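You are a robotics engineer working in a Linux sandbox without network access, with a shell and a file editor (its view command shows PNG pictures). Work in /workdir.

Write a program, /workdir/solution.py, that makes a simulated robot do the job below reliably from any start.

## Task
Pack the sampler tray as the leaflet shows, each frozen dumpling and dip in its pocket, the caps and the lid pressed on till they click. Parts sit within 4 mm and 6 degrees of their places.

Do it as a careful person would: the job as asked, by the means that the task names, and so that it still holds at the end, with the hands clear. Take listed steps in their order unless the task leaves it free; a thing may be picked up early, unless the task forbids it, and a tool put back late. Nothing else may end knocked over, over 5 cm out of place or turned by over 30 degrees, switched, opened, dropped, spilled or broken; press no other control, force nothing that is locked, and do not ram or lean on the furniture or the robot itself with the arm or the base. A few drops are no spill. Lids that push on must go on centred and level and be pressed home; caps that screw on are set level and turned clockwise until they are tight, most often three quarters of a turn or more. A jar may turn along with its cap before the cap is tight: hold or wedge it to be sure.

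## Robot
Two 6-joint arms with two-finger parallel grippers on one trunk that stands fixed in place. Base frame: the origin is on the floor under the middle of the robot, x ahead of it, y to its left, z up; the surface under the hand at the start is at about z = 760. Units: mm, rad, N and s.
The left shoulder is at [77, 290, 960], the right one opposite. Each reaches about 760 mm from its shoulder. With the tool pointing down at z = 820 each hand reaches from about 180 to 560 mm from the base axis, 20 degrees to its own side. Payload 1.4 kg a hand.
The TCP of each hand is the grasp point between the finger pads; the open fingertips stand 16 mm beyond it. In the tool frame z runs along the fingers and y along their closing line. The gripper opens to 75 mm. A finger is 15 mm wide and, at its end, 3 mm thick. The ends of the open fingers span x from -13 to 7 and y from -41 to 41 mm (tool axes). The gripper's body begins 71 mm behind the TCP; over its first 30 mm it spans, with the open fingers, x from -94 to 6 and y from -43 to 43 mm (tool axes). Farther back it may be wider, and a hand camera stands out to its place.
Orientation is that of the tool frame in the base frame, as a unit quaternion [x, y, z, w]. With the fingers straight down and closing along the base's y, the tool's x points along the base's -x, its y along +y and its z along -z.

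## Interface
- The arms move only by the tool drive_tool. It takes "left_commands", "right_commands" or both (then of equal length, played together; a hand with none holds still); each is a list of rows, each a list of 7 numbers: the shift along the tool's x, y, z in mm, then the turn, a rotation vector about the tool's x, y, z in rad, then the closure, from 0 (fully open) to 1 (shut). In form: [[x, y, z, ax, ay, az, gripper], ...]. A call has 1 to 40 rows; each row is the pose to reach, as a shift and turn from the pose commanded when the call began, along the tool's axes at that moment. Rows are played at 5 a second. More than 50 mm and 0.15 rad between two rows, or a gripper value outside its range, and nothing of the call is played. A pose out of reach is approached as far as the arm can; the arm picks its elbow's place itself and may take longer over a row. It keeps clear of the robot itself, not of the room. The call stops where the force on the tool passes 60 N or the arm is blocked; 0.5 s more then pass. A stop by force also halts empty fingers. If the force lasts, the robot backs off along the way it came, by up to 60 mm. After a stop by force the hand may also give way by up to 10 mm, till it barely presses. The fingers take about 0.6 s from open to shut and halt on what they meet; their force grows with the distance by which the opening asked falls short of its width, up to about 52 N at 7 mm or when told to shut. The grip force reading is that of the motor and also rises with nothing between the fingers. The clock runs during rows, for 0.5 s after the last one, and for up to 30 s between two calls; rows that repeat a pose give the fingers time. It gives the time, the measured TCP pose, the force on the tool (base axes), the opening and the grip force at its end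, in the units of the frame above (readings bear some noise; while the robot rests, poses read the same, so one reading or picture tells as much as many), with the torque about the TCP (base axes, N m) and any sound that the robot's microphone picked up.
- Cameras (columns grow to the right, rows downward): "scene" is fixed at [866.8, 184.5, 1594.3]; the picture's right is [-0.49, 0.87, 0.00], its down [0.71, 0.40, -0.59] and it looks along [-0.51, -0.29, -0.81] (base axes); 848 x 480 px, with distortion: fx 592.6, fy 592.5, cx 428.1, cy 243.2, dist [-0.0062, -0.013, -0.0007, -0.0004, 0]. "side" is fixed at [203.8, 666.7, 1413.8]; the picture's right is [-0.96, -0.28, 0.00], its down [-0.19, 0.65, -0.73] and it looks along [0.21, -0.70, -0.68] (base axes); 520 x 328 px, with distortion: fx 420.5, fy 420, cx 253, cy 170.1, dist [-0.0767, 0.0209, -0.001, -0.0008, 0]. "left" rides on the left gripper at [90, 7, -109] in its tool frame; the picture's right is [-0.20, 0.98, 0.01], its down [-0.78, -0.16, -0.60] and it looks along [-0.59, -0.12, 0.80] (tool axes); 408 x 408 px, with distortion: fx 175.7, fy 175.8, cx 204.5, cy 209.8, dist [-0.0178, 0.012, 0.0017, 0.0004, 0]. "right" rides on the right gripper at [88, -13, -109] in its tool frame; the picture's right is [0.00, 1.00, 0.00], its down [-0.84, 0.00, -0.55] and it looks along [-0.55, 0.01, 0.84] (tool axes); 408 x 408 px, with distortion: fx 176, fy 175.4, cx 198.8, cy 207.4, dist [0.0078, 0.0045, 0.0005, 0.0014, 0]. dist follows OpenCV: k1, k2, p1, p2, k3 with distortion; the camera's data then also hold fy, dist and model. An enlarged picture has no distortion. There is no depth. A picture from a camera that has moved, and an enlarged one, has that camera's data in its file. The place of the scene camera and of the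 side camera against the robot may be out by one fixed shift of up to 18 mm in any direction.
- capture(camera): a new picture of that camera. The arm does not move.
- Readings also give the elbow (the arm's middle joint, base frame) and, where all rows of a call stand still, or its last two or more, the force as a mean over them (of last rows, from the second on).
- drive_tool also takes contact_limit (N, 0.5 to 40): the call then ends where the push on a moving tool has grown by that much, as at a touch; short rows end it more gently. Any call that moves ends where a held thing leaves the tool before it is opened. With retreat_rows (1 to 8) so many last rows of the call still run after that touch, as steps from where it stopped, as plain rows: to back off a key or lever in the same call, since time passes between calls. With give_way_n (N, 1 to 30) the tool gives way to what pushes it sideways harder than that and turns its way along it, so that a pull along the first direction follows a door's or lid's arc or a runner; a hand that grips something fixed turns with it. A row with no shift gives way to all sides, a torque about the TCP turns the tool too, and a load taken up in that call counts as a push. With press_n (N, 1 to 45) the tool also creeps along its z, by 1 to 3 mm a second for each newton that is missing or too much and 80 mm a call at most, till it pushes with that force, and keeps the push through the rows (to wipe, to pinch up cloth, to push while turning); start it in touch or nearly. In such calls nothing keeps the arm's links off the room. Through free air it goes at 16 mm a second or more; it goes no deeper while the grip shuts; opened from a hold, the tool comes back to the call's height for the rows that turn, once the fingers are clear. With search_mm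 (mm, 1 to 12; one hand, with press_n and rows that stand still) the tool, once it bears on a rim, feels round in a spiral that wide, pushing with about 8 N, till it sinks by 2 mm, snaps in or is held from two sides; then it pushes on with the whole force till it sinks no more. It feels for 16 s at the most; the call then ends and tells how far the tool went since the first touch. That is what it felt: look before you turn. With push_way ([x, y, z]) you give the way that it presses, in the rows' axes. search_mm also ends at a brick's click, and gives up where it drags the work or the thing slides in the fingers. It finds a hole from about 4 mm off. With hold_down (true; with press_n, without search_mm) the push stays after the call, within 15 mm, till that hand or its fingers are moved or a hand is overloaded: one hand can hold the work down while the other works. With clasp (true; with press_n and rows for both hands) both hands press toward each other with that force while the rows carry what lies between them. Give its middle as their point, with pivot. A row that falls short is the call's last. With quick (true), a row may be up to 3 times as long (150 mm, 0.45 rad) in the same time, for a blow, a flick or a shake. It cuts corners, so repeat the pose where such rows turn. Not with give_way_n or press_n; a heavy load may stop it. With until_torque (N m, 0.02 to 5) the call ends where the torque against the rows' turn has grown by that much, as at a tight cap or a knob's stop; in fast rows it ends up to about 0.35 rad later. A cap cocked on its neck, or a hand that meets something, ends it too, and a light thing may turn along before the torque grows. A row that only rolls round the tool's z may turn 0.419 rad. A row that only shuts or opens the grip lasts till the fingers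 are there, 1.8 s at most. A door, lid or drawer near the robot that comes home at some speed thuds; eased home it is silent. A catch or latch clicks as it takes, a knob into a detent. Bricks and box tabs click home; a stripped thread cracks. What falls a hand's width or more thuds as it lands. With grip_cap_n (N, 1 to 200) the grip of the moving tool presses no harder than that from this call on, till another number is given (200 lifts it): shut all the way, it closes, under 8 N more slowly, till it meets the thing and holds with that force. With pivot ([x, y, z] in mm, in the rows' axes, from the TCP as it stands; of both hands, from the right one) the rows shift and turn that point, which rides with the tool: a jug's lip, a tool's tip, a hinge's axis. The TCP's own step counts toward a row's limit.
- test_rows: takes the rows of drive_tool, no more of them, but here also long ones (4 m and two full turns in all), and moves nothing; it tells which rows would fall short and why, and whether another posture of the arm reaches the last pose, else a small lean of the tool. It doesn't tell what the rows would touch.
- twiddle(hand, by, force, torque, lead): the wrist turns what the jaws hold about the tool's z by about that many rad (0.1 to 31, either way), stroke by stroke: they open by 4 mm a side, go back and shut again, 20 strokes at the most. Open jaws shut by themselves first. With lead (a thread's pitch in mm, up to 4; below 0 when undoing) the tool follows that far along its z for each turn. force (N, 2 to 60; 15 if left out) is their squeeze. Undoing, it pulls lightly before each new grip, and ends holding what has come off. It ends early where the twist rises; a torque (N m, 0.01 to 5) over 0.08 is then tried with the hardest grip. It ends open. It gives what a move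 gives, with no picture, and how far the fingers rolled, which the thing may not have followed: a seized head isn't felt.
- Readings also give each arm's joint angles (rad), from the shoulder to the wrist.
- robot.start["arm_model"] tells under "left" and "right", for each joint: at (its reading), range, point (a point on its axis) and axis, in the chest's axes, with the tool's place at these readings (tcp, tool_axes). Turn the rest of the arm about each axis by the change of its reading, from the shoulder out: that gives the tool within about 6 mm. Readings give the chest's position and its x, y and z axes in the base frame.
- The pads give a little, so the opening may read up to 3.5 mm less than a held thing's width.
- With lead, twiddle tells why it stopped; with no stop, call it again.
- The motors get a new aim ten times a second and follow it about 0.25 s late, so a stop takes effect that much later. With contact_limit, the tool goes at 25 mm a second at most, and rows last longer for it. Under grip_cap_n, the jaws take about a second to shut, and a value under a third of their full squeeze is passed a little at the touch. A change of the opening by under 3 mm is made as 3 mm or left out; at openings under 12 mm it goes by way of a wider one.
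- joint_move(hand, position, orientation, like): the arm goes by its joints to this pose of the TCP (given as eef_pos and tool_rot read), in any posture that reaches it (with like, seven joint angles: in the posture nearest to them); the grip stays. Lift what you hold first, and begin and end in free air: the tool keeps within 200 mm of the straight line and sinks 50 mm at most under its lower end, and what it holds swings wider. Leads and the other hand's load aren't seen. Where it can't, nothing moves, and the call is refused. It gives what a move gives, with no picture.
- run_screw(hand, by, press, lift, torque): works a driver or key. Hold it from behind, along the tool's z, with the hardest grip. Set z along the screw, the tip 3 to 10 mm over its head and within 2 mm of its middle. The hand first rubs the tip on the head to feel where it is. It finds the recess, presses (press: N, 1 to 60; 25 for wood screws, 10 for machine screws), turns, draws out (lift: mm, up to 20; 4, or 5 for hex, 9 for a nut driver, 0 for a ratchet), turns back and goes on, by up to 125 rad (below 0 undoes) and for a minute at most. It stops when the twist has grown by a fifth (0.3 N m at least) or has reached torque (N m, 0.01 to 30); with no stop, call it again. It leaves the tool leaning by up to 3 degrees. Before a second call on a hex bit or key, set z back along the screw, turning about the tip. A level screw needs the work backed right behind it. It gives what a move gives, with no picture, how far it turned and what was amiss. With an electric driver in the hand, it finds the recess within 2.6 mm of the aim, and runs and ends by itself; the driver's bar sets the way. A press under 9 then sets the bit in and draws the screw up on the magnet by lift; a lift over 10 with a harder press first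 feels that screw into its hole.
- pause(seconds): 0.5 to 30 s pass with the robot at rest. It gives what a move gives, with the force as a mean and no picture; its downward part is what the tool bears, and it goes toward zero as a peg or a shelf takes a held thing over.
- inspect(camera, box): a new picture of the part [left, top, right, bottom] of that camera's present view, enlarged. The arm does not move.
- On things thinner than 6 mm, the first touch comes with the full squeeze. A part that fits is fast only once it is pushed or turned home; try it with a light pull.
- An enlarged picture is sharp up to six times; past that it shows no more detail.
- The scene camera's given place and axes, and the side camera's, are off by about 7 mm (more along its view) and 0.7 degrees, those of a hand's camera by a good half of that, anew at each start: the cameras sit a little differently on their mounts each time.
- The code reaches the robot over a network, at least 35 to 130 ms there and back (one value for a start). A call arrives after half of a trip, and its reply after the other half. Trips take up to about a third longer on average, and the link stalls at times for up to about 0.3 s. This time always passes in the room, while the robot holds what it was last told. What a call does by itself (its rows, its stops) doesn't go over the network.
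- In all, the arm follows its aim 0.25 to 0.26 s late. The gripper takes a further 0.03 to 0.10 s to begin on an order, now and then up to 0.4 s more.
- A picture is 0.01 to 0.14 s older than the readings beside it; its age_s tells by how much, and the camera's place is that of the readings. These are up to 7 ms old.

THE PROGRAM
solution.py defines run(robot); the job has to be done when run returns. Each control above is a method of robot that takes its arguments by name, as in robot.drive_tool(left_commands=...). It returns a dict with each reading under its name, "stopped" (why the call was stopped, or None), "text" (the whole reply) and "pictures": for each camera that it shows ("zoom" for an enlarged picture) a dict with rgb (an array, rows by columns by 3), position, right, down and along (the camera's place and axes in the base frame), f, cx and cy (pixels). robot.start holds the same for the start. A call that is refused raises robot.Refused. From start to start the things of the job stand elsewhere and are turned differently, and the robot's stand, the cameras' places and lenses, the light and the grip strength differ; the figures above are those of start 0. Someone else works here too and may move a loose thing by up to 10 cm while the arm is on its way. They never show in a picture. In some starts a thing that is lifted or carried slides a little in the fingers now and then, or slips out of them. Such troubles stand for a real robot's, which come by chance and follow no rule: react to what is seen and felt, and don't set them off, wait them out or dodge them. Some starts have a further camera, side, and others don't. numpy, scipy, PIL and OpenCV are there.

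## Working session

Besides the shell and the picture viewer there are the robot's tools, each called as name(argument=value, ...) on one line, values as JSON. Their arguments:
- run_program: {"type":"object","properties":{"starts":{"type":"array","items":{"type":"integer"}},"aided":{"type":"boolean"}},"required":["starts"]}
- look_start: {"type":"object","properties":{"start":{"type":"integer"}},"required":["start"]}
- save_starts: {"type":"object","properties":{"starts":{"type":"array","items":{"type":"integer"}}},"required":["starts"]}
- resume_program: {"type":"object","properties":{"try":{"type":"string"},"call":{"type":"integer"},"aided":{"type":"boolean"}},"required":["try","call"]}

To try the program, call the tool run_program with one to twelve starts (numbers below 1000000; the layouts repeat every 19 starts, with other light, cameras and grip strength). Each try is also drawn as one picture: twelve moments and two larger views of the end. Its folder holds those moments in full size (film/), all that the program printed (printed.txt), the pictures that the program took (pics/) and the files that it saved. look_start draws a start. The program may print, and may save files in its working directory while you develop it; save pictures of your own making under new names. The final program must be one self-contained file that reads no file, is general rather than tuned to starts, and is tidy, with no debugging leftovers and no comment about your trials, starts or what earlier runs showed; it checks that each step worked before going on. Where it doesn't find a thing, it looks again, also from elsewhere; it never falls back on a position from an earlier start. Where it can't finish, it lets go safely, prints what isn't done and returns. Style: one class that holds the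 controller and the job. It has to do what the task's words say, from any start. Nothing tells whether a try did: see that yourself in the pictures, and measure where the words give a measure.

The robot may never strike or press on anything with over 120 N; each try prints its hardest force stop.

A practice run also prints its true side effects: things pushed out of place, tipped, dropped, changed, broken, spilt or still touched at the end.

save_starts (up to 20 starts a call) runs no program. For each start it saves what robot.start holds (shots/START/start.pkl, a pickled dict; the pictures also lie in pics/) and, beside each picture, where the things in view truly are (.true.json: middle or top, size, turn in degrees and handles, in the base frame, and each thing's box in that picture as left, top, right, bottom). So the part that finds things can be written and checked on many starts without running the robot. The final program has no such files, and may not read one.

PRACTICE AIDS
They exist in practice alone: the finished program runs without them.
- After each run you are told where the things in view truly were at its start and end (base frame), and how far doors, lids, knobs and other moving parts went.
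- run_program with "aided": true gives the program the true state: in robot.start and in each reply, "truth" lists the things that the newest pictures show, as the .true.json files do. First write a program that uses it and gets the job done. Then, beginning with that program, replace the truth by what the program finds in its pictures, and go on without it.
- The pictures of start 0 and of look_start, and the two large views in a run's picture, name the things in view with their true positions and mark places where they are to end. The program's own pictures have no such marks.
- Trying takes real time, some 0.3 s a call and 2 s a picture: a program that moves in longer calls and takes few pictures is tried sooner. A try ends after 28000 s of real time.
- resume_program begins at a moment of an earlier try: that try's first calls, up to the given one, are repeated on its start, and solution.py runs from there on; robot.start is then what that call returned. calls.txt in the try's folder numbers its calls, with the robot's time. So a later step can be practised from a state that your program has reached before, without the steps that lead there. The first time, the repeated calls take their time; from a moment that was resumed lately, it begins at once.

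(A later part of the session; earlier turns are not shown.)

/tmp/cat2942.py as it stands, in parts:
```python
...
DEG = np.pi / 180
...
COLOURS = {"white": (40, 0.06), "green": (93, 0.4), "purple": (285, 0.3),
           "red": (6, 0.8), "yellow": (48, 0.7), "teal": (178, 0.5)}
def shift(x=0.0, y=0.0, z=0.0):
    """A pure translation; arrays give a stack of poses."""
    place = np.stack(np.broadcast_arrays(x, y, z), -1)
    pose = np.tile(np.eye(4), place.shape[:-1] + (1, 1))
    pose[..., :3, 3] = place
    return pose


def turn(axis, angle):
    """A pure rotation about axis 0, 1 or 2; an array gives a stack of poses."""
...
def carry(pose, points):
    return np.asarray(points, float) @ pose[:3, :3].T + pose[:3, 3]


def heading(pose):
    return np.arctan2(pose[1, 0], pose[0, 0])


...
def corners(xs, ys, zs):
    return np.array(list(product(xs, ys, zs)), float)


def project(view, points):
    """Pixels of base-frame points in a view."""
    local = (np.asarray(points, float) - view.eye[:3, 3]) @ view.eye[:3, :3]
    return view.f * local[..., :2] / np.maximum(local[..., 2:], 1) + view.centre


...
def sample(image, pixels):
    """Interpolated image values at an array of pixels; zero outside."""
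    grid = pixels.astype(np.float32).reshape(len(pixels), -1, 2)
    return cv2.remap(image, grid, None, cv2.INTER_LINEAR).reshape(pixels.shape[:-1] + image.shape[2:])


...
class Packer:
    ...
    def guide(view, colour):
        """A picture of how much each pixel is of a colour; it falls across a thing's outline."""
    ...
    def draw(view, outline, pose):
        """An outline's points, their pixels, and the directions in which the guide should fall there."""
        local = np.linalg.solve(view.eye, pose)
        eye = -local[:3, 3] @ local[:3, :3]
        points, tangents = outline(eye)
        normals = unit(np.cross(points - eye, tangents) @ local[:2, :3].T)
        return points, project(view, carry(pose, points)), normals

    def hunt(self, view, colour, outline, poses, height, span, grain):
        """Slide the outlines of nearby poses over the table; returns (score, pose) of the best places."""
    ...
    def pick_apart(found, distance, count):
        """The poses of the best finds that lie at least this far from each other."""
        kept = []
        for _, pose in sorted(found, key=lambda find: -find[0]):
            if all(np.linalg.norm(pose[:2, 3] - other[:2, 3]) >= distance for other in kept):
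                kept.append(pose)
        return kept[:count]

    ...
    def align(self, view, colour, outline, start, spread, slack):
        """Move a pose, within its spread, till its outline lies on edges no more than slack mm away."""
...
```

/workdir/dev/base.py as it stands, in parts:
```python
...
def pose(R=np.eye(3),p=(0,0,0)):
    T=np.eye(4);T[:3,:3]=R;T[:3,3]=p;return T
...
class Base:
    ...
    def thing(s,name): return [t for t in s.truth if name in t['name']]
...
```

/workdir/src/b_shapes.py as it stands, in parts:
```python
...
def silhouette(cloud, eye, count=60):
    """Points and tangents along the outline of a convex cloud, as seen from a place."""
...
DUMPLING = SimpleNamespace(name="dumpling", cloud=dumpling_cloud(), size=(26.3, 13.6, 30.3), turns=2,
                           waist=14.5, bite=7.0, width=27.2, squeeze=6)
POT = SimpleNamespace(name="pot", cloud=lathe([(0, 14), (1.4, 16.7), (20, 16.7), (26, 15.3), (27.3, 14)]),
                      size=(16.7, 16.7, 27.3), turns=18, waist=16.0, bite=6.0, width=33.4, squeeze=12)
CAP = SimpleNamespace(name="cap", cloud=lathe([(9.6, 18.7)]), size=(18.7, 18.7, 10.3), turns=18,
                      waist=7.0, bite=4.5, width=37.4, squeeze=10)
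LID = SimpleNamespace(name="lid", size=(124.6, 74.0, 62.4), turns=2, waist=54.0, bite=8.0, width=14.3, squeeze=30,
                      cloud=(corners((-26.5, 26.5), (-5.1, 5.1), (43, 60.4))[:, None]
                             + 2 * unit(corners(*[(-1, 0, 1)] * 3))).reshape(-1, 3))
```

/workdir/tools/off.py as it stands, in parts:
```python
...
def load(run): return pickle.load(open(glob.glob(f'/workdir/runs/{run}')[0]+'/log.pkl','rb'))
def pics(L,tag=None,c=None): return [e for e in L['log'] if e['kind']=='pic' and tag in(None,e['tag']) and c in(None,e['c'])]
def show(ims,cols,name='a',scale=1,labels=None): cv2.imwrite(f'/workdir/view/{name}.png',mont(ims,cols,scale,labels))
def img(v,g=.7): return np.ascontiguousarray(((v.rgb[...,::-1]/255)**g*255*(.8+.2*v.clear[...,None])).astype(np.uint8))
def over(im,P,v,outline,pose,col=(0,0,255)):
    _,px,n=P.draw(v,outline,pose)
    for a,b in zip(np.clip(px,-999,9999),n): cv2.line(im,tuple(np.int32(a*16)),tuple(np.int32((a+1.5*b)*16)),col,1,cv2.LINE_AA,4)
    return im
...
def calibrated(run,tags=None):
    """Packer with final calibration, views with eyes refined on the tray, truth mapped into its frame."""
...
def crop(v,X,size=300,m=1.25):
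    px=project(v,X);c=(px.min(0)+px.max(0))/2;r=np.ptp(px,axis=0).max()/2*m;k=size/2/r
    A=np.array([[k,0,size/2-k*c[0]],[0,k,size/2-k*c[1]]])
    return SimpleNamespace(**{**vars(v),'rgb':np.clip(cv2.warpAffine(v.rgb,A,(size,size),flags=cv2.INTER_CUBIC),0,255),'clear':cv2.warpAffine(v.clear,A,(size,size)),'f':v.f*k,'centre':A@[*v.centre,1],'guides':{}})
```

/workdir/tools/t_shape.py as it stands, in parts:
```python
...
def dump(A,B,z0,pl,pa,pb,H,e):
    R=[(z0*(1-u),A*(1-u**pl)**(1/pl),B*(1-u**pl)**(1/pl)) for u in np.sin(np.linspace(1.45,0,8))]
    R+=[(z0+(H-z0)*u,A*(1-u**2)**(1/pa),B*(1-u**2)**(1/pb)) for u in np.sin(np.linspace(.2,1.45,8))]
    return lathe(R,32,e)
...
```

View /workdir/view/a.png

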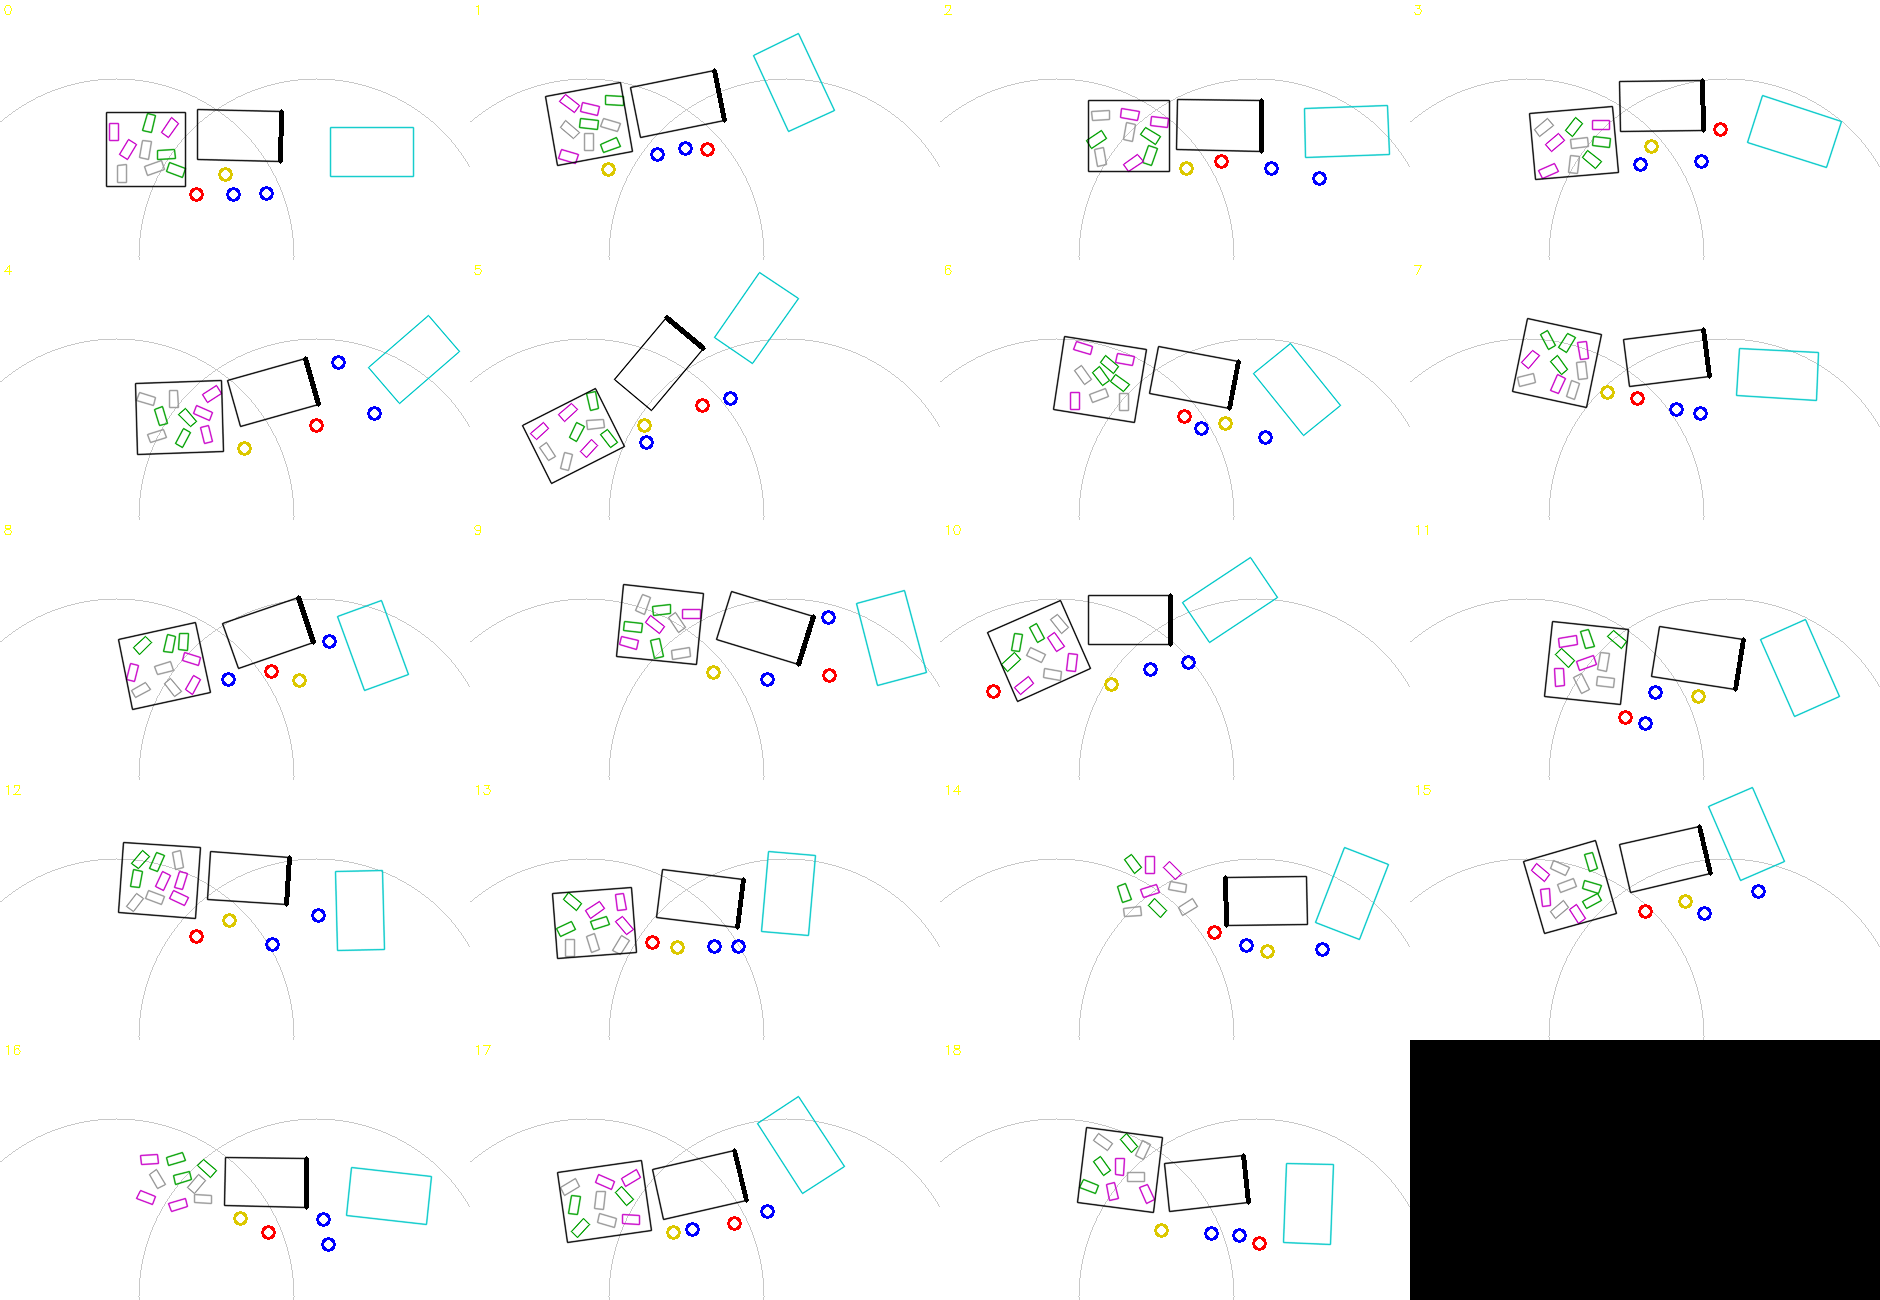

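```bash
cd /workdir && ls runs/007_start17/ | tr '\n' ' '; cat tools/mont.py; python tools/mont.py view/a.png 7 0.42 runs/007_start17/v*.png; python -c "
import cv2;print(cv2.imread('view/a.png').shape)"
```

```text
calls.txt film film.png log.pkl notes.txt pics printed.txt solution.py v037_hover.png v039_open.png v044_shut.png v048_held.png v060_down.png v063_free.png v066_hover.png v068_open.png v075_shut.png v079_held.png v085_down.png v088_free.png v091_hover.png v093_open.png v100_shut.png v104_held.png v111_down.png v114_free.png v118_hover.png v120_open.png v126_shut.png v130_held.png v140_down.png v143_free.png v146_hover.png v148_open.png v154_shut.png v158_held.png v166_down.png v169_free.png v172_hover.png v174_open.png v178_shut.png v182_held.png v195_down.png v198_free.png v211_pressed.png v214_hover.png v216_open.png v220_shut.png v224_held.png v236_down.png v239_free.png v252_pressed.png v255_hover.png v257_open.png v262_shut.png v266_held.png v274_down.png v277_free.png v289_pressed.png import sys, cv2, numpy as np
def mont(ims, cols, scale=1.0, labels=None):
    ims=[cv2.resize(i,None,fx=scale,fy=scale,interpolation=cv2.INTER_AREA if scale<1 else cv2.INTER_CUBIC) for i in ims]
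    h=max(i.shape[0] for i in ims); w=max(i.shape[1] for i in ims)
    rows=(len(ims)+cols-1)//cols
    out=np.zeros((rows*h,cols*w,3),np.uint8)
    for k,i in enumerate(ims):
        r,c=divmod(k,cols)
        out[r*h:r*h+i.shape[0],c*w:c*w+i.shape[1]]=i
        if labels: cv2.putText(out,str(labels[k]),(c*w+3,r*h+14),0,0.45,(0,255,255),1)
    return out
if __name__=='__main__':
    o,cols,sc=sys.argv[1],int(sys.argv[2]),float(sys.argv[3])
    fs=sys.argv[4:]
    cv2.imwrite(o,mont([cv2.imread(f) for f in fs],cols,sc,[f[-28:] for f in fs]))
(1368, 1197, 3)
```

```bash
cd /workdir && python tools/mont.py view/a.png 12 0.4 runs/007_start17/v*.png; head -60 runs/007_start17/notes.txt | cut -c1-200 | tail -42
```

```text
55 #37    truth frozen white dumpling [349.0, 260.0, 782.0] 175.0 0 [767.0, 797.0] in tray [-300.76   21.59   -7.81 -107.88]
55 #37    truth black sampler tray [395.0, -38.0, 769.0] -77.0 0 [763.0, 774.0] in tray [ -0.     0.   -11.81   0.12]
57 #39 open dumpling white sup 0.02 shown 1.00 [ 2.42 -0.45  0.14 -0.   -0.    0.37]
57 #39    truth frozen dumpling tray [346.0, 247.0, 768.0] -82.0 0 [763.0, 773.0] in tray [-288.75   15.77  -11.81   -4.88]
57 #39    truth black sampler tray [395.0, -38.0, 769.0] -77.0 0 [763.0, 774.0] in tray [ -0.     0.   -11.81   0.12]
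59 #41    settle [-4.7 -0.7 -2.5] [-1.   0.1  0.1] [ 0.3  0.1 -0.3] [ 0.02  0.71 -0.02]
63 #42 gap 0.0 27.445102099330388 9.2
64 #43 gap 0.0 9.9
64 #44 shut dumpling white sup 0.02 shown 0.75 [-0.05  0.19 -0.   -0.01 -0.   -0.04]
64 #44    truth frozen dumpling tray [346.0, 247.0, 768.0] -82.0 0 [763.0, 773.0] in tray [-288.75   15.77  -11.81   -4.88]
64 #44    truth black sampler tray [395.0, -38.0, 769.0] -77.0 0 [763.0, 774.0] in tray [ -0.     0.   -11.81   0.12]
64 #44    hold [-3.28  0.19  0.71 -0.14  1.29 -0.33]
70 #46 gap 0.0
72 #48    tray True [397.83 -39.42 776.87  -1.35   1.01] [ 0.12 -0.14 -0.3   0.06  0.19 -0.03]
72 #48 held dumpling white sup 0.09 shown 0.75 [-2.16  0.07 -0.08 -0.05 -0.4  -0.54]
72 #48    truth frozen purple dumpling [416.0, 167.0, 782.0] -59.0 0 [767.0, 797.0] in tray [-195.23   65.95   -7.8    18.18]
72 #48    truth black sampler tray [395.0, -38.0, 769.0] -77.0 0 [763.0, 774.0] in tray [ -0.     0.   -11.8    0.18]
72 #48    hold [-5.37 -0.14  0.89 -0.29  0.94 -0.92]
80 #56    settle [-3.5 -0.8  0.1] [-1.3 -1.2 -1.6] [-0.6  0.1 -1.3] [-0.6  0.3 -1.3] [ 0.2 -0.2  1. ] [ 0.4 -0.4  0.2] [-0.8  0.3  0.7] [ 1.3 -0.8  0.9] [ 0.8 -0.6 -0.3] [-0.06  1.04  0.5 ]
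81 #57    down 7 [ 3.42  2.67  9.57 -0.02 -0.78  0.2 ] [-2.4  2.6  0.8] 0.0
82 #58    down 4 [-1.09  0.7   4.86 -0.2  -0.04  0.28] [ 0.9 -0.7  0.4] 0.0
83 #59    down 1 [-2.49  0.01 -2.12 -0.47  0.39 -0.03] [ 1.3 -1.3  0.5] 0.0
83 #60    tray True [397.36 -39.2  776.73  -1.35   1.01] [ 0.14 -0.05 -0.18  0.09  0.12  0.07]
83 #60 down dumpling white sup 0.15 shown 0.77 [-2.34  0.24 -0.5  -0.06 -0.39  0.99]
83 #60    truth frozen purple dumpling [416.0, 167.0, 782.0] -59.0 0 [767.0, 797.0] in tray [-195.15   66.2    -7.81   18.11]
83 #60    truth black sampler tray [395.0, -38.0, 769.0] -77.0 0 [763.0, 774.0] in tray [ -0.     0.   -11.81   0.11]
86 #63    tray True [397.05 -38.92 776.65  -1.35   1.01] [-0.04  0.18 -0.14  0.06  0.1   0.03]
86 #63 free dumpling white sup 0.27 shown 1.00 [-0.83 -0.08 -0.17  0.06 -0.23 -2.93]
86 #63    truth frozen purple dumpling [416.0, 167.0, 782.0] -59.0 0 [767.0, 797.0] in tray [-195.17   66.14   -7.81   18.13]
86 #63    truth black sampler tray [395.0, -38.0, 769.0] -77.0 0 [763.0, 774.0] in tray [ -0.     0.   -11.81   0.13]
86 #63    result [-5.01  0.83 -2.56 -0.47 -0.23 -2.03]
88 #64 ===== frozen green dumpling left 10
91 #66 hover dumpling green sup 0.95 shown 1.00 [-4.32  2.92 -0.74 -0.01  0.07 -0.45]
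91 #66    truth frozen green dumpling [335.0, 337.0, 782.0] -8.0 0 [767.0, 797.0] in tray [-378.94   25.04   -7.81   69.13]
91 #66    truth black sampler tray [395.0, -38.0, 769.0] -77.0 0 [763.0, 774.0] in tray [ -0.     0.   -11.81   0.13]
93 #68 open dumpling green sup 0.67 shown 1.00 [ 0.1  -0.69 -0.82  0.    0.09 -0.08]
93 #68    truth frozen green dumpling [335.0, 337.0, 782.0] -8.0 0 [767.0, 797.0] in tray [-378.94   25.04   -7.81   69.13]
93 #68    truth black sampler tray [395.0, -38.0, 769.0] -77.0 0 [763.0, 774.0] in tray [ -0.     0.   -11.81   0.13]
97 #72    settle [-0.5  3.   1. ] [-1.9  0.8 -1. ] [-1.  -0.5 -0.7] [ 1.  -0.1  1.4] [-0.1 -0.1  0.2] [-0.14  0.16 -0.06]
100 #73 gap 26.2 27.453503313496142 6.5
101 #74 gap 26.2 6.0
101 #75 shut dumpling green sup 0.65 shown 0.62 [-0.36  0.69 -0.34  0.05  1.13 -0.01]
```

View /workdir/view/a.png

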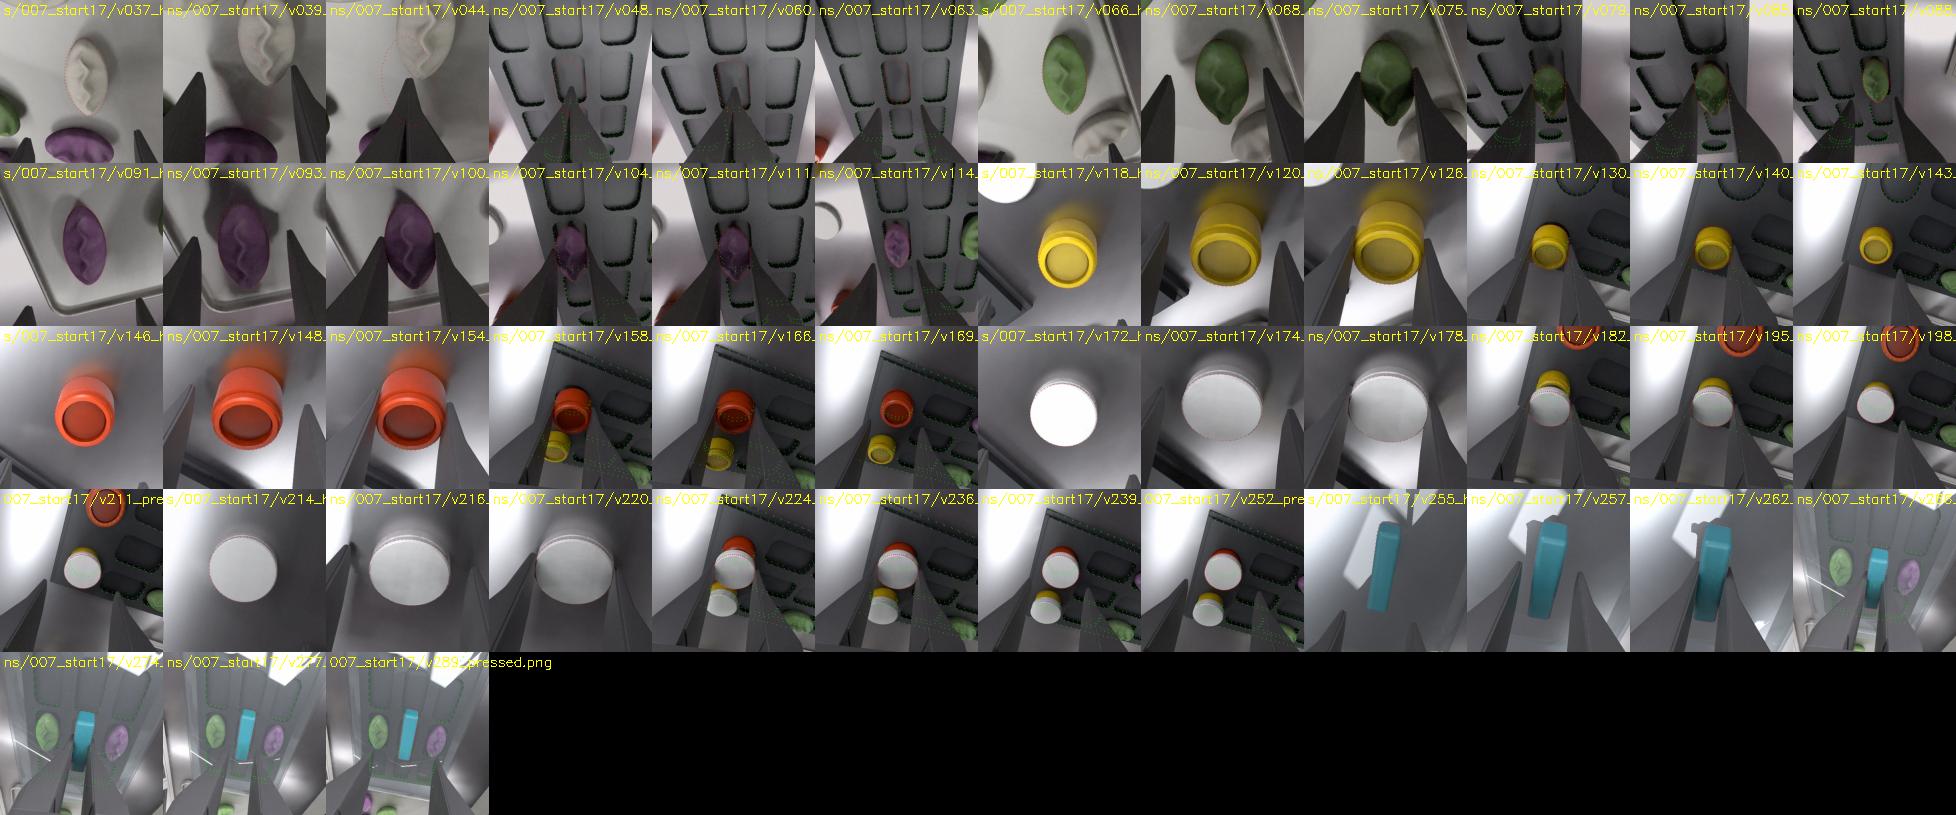

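```bash
cd /workdir && cat > /tmp/t.py <<'E'
import sys;sys.path.insert(0,'/workdir/tools')
from off import *
ims=[];lab=[]
for r in '20 22 24 26 27 28 29 31 32 34 37'.split():
    L=load('006_start'+r)
    for e in pics(L,'leaf'): ims.append(e['pic']['rgb'][::-1,::-1,::-1].copy());lab.append(r+e['c'])
show(ims,6,scale=.75,labels=lab)
E
python /tmp/t.py
```

```text
(no output)
```

View /workdir/leaflet_rect.png

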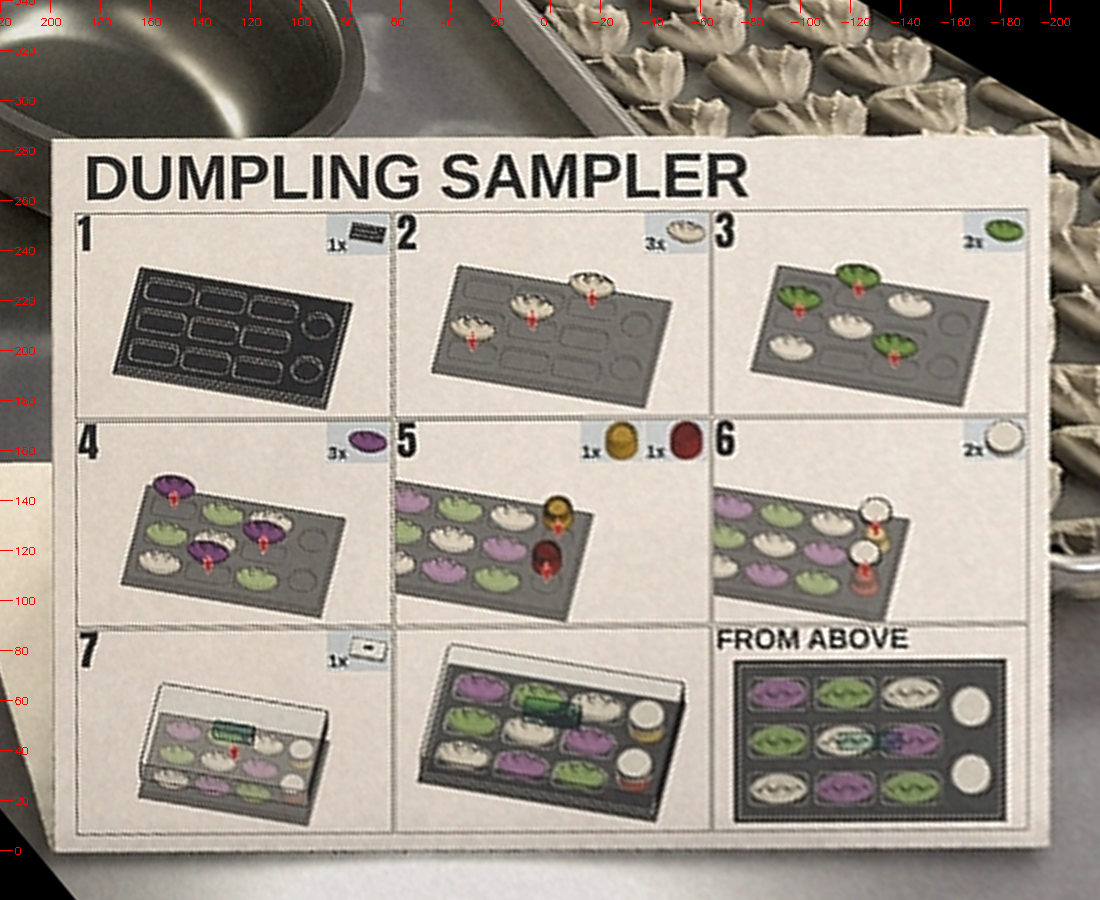

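View /workdir/view/a.png

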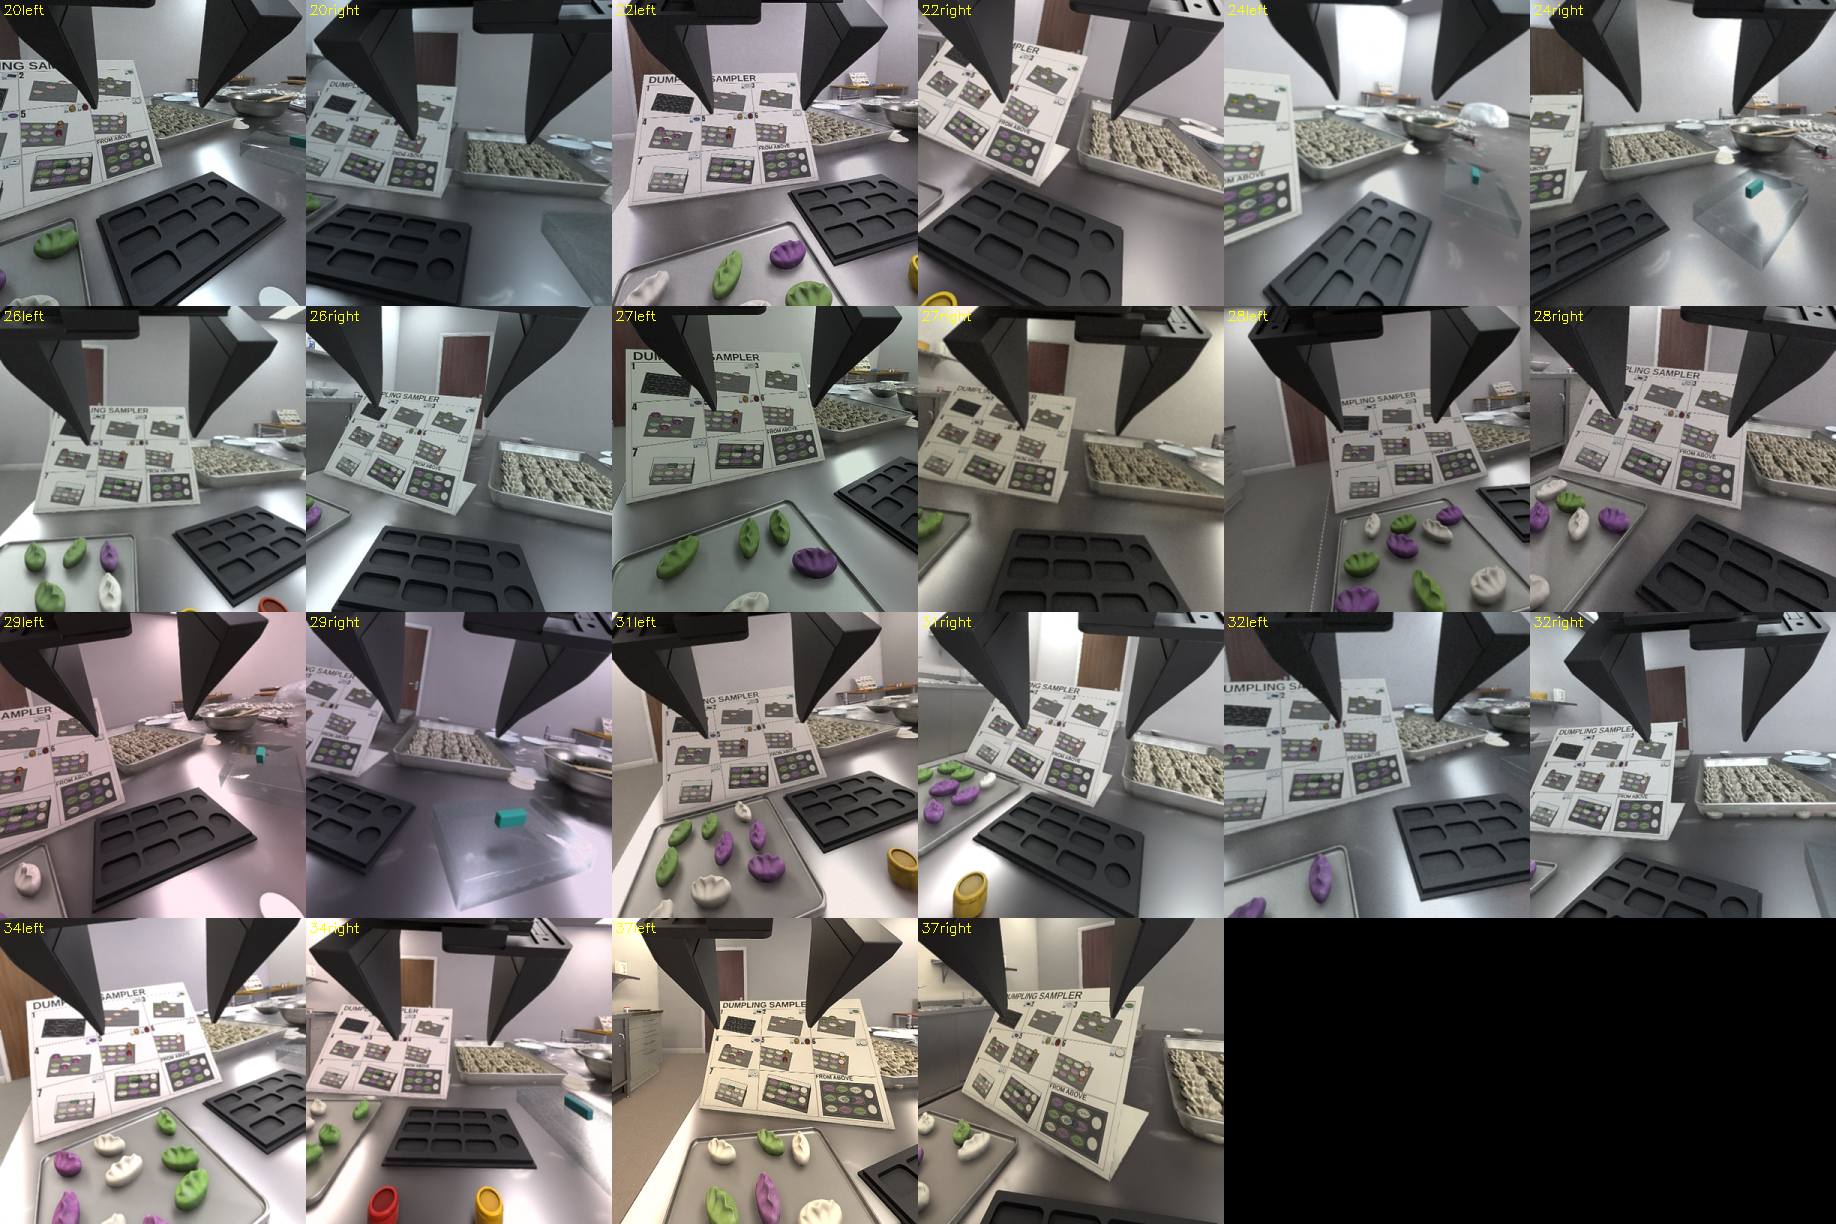

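```bash
cd /workdir && cat > /tmp/t.py <<'E'
import sys;sys.path.insert(0,'/workdir/tools')
from off import *
ims=[];lab=[]
for r in '20 22 24 26 27 28 29 31 32 34 37'.split():
    P,V,T=calibrated(r,['group'])
    v=V[0]
    ims.append(img(v,1));lab.append(r)
    g=P.guide(v,'white');g=g-np.median(g)
    ims.append(cv2.cvtColor(np.uint8(np.clip(128+g*150,0,255)),cv2.COLOR_GRAY2BGR));lab.append('')
show(ims,6,scale=.75,labels=lab)
E
python /tmp/t.py
```

```text
(no output)
```

View /workdir/view/a.png

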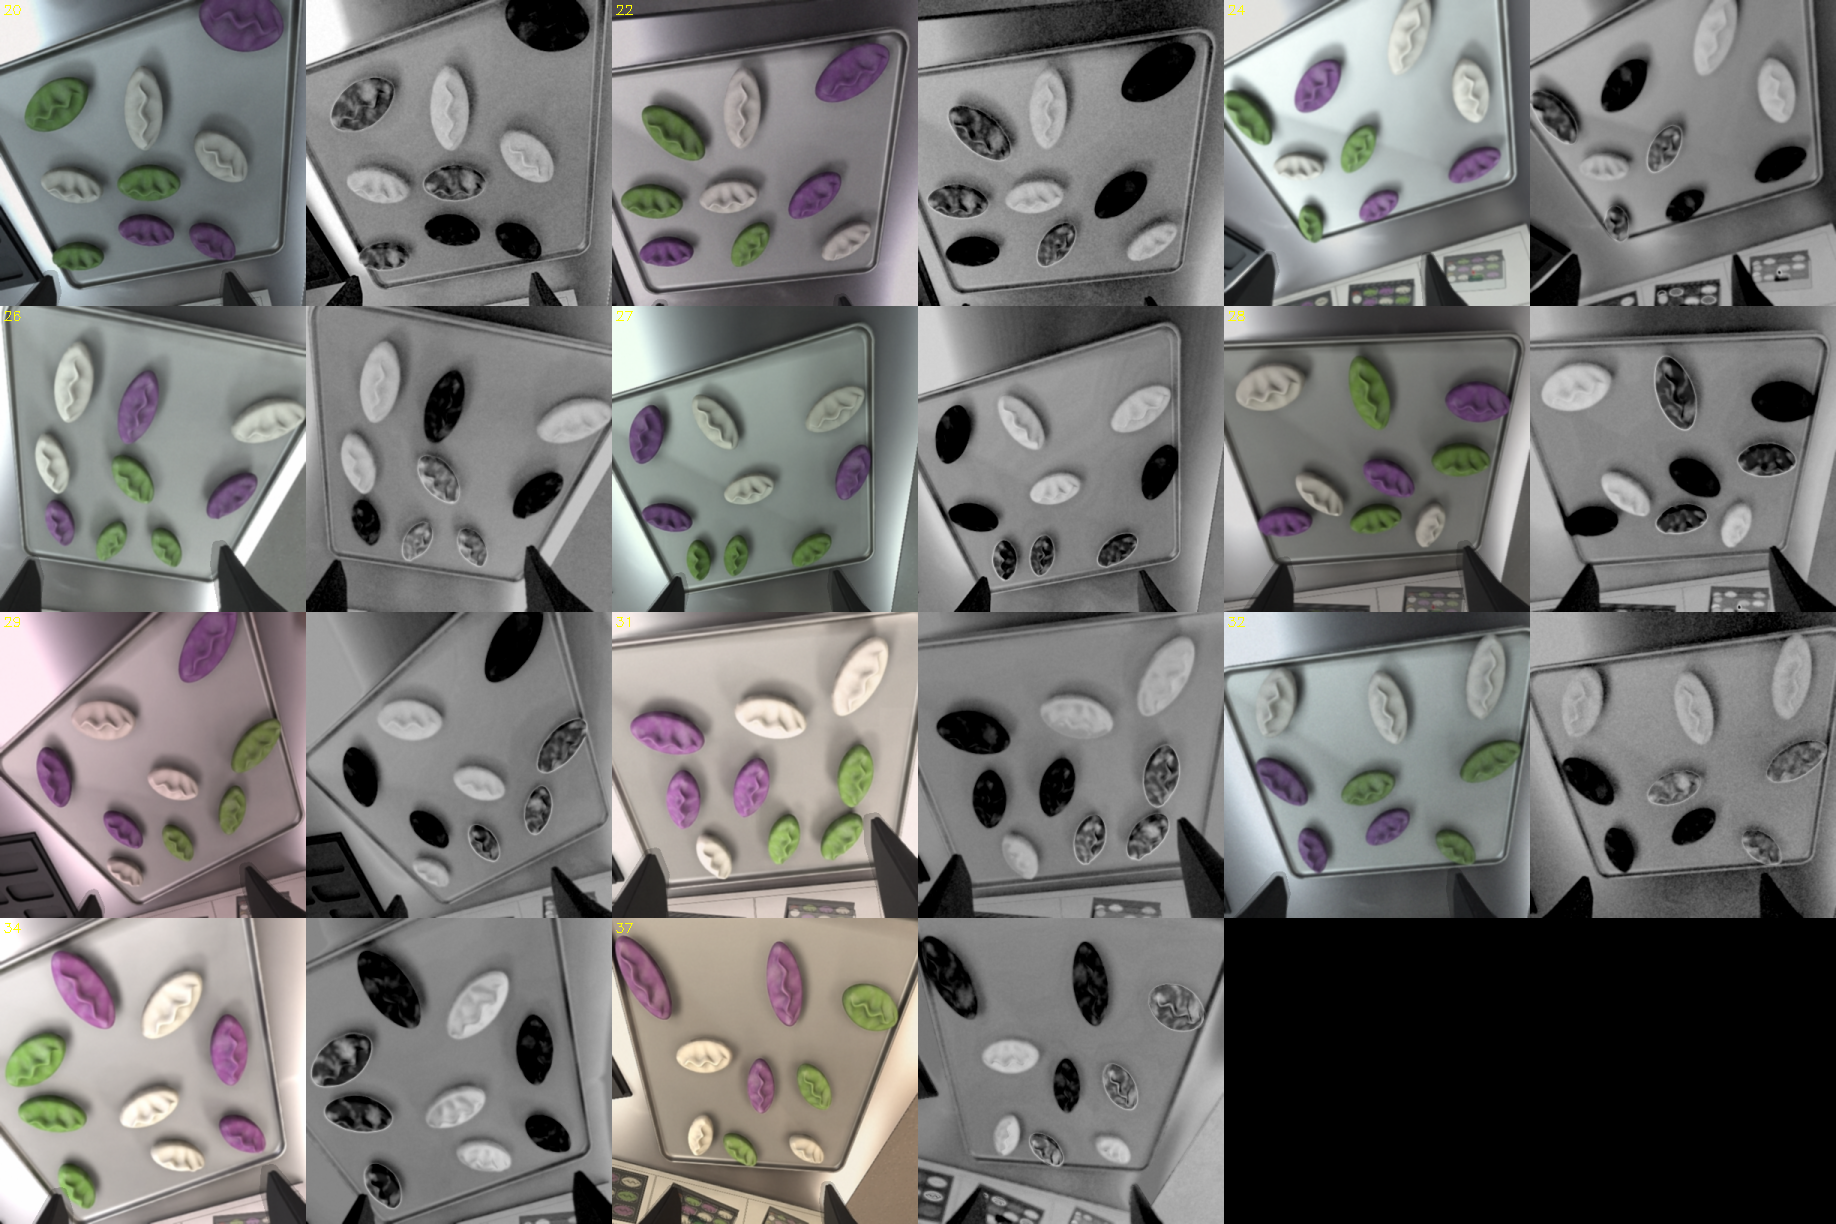

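```bash
cd /workdir && cp -r src /tmp/src_bak1 && cat > src/d_parts.py <<'E'

    # Finding parts

    def cloud_of(self, thing):
        return carry(thing.pose, thing.kind.body * self.scale)

    def outline_of(self, kind):
        return lambda eye: silhouette(kind.cloud * self.scale, eye)

    @staticmethod
    def colour_at(view, pixels):
        """The name of the colour that most of these pixels have."""
        tints = sample(view.tints, pixels)[sample(view.clear, pixels) > 0.99]
        if len(tints) < len(pixels) / 3:
            return None
        tint = np.median(tints, axis=0) @ (1, 1j)
        misses = {name: abs(np.angle(tint / np.exp(1j * hue * DEG))) for name, (hue, _) in COLOURS.items() if name != "white"}
        name = min(misses, key=misses.get)
        return name if abs(tint) > 0.45 * COLOURS[name][1] else "white"

    def measure(self, view, kind, colour, pose, spread, slack=4):
        """Fit a part's outline near a pose; the fit is good if outline and colour agree with the picture."""
        spread = np.array(spread) * (1, 1, 1, DEG, DEG, DEG if kind.turns == 2 else 1e-4)
        outline = self.outline_of(kind)
        fit = self.align(view, "grey" if kind is CAP else colour, outline, pose, np.diag(spread ** 2), slack)
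        _, pixels, _ = self.draw(view, outline, fit.pose)
        inside = pixels.mean(0) + (pixels - pixels.mean(0)) * np.resize([0.3, 0.55, 0.8], (len(pixels), 1))
        fit.right = self.colour_at(view, inside) == colour
        fit.good = fit.support > 0.55 and fit.shown > 0.45 and fit.right
        return fit

    def comb(self, view, colour, outline, places, yaws, rise, grain):
        """Hunt for an outline, in these turns, round each of the places that a view shows."""
        found = []
        for place in places:
            if sample(view.clear, project(view, place + corners((-40, 40), (-40, 40), [rise]))).any():
                found += self.hunt(view, colour, outline, shift(*place) @ turn(2, yaws), place[2] + rise, 56, grain)
        return found

    def spot(self, view, kind, colour, places):
        """The fits of all parts of a kind and colour that a view shows round these places."""
        yaws = np.arange(0, 180, 12 if kind.turns == 2 else 180) * DEG
        found = self.comb(view, "grey" if kind is CAP else colour, self.outline_of(kind), places, yaws, kind.waist, 2.0)
        fits = [self.measure(view, kind, colour, pose, (8, 8, 5, 1, 1, 10)) for pose in self.pick_apart(found, 15, 6)]
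        return fits

E
cat >> src/b_shapes.py <<'E'
E
cat > tools/t_spot.py <<'E'
from off import *
KC=[(DUMPLING,'white','white dump'),(DUMPLING,'green','green dump'),(DUMPLING,'purple','purple dump'),(POT,'red','red dip'),(POT,'yellow','yellow dip'),(CAP,'white','cap'),(LID,'teal','lid')]
def job(r):
    P,V,T=calibrated(r,['wide','group','tray']);R=[]
    V=[v for v in V if v.hand];V=[v for i,v in enumerate(V) if v.tag!='tray' or i%3==0]
    for vi,v in enumerate(V):
        for kind,col,nm in KC:
            z=P.table+(4 if kind is DUMPLING else 0)
            F=P.spot(v,kind,col,corners(range(200,750,100),range(-650,600,100),[z]))
            TT=[t for t in T if nm in t['name']];used=set()
            for t in TT:
                _,px,n=P.draw(v,P.outline_of(kind),t['pose']);vis=(sample(v.clear,px)>.99).mean();d=np.linalg.norm(t['pose'][:3,3]-v.eye[:3,3])
                m=[f for f in F if np.linalg.norm(f.pose[:2,3]-t['pose'][:2,3])<15];used|={id(f) for f in m}
                el=np.degrees(np.arcsin((v.eye[2,3]-t['pose'][2,3])/d))
                if vis>.9:
                    f=max(m,key=lambda f:f.support) if m else None
                    c=crop(v,carry(t['pose'],kind.cloud),120,1.5)
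                    R.append(dict(r=r,vi=vi,nm=nm,true=True,el=el,res=v.f/d,sup=f.support if f else -1,right=f.right if f else False,shown=f.shown if f else 0,err=(f.pose[:3,3]-t['pose'][:3,3]) if f else None,dyaw=((heading(f.pose)-heading(t['pose']))/DEG+90)%180-90 if f else 0,im=over(img(c),P,c,P.outline_of(kind),f.pose) if f else img(c)))
            for f in F:
                if id(f) not in used and f.support>.3 and f.shown>.45 and f.right:
                    c=crop(v,carry(f.pose,kind.cloud),120,1.5);d=np.linalg.norm(f.pose[:3,3]-v.eye[:3,3])
                    R.append(dict(r=r,vi=vi,nm=nm,true=False,res=v.f/d,el=np.degrees(np.arcsin((v.eye[2,3]-f.pose[2,3])/d)),sup=f.support,shown=f.shown,im=over(img(c),P,c,P.outline_of(kind),f.pose)))
    return R
if __name__=='__main__':
    from multiprocessing import Pool
    t0=time.time();R=sum(Pool(2).map(job,(sys.argv[1:] or '20 22 24 26 27 28 29 31 32 34 37'.split())),[]);print(time.time()-t0)
    pickle.dump(R,open('/tmp/spot.pkl','wb'))
    R=[x for x in R if x['el']>40]
    for _,_,nm in KC:
        A=[x for x in R if x['nm']==nm and x['true']];B=[x for x in R if x['nm']==nm and not x['true']];G=[x for x in A if x['sup']>.5]
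        print(nm,len(A),'sup pct',np.percentile([x['sup'] for x in A],[2,5,10,25,50]),'wrongcol',sum(not x['right'] for x in G),'err',np.mean([x['err'] for x in G],0),np.std([x['err'] for x in G],0),'yaw %.1f'%np.std([x['dyaw'] for x in G]),'false',np.sort([x['sup'] for x in B])[::-1][:10])
    A=sorted([x for x in R if x['true']],key=lambda x:x['sup']*x['right'])[:64];B=sorted([x for x in R if not x['true']],key=lambda x:-x['sup'])[:48]
    show([x['im'] for x in A+B],16,labels=['%s %s %.2f'%(x['r'],x['nm'][:3],x['sup']) for x in A+B])
E
python tools/t_spot.py
```

```text
158.58977222442627
white dump 99 sup pct [-1.   -1.    0.42  0.54  0.65] wrongcol 0 err [ 1.81  1.59 -3.81] [3.31 1.96 3.91] yaw 3.7 false [0.7  0.66 0.63 0.6  0.6  0.58 0.57 0.57 0.57 0.55]
green dump 89 sup pct [0.61 0.78 0.83 0.93 0.97] wrongcol 0 err [-2.68  1.21  0.46] [1.87 2.36 1.91] yaw 1.4 false [0.5  0.37 0.35 0.33 0.32]
purple dump 94 sup pct [0.8  0.81 0.85 0.9  0.95] wrongcol 0 err [-1.85  1.16  0.15] [1.54 2.16 1.77] yaw 0.7 false [0.39 0.37 0.37 0.35]
red dip 28 sup pct [0.74 0.78 0.81 0.87 0.91] wrongcol 0 err [ 0.92 -0.29 -1.31] [1.62 1.87 2.51] yaw 48.2 false [0.32]
yellow dip 36 sup pct [0.73 0.75 0.77 0.82 0.91] wrongcol 0 err [ 0.09 -0.12 -0.11] [1.61 1.2  2.47] yaw 55.1 false [0.45 0.45 0.43 0.42 0.35]
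cap 56 sup pct [-1.   -1.   -1.    0.8   0.97] wrongcol 0 err [-0.1  -0.76 -0.36] [1.12 1.47 1.74] yaw 58.6 false [0.65 0.63 0.62 0.6  0.58 0.58 0.58 0.58 0.57 0.55]
lid 9 sup pct [0.97 0.97 0.98 0.98 1.  ] wrongcol 0 err [-3.24 -0.91  2.2 ] [2.65 3.16 2.09] yaw 0.7 false [0.61 0.6  0.38 0.33]
```

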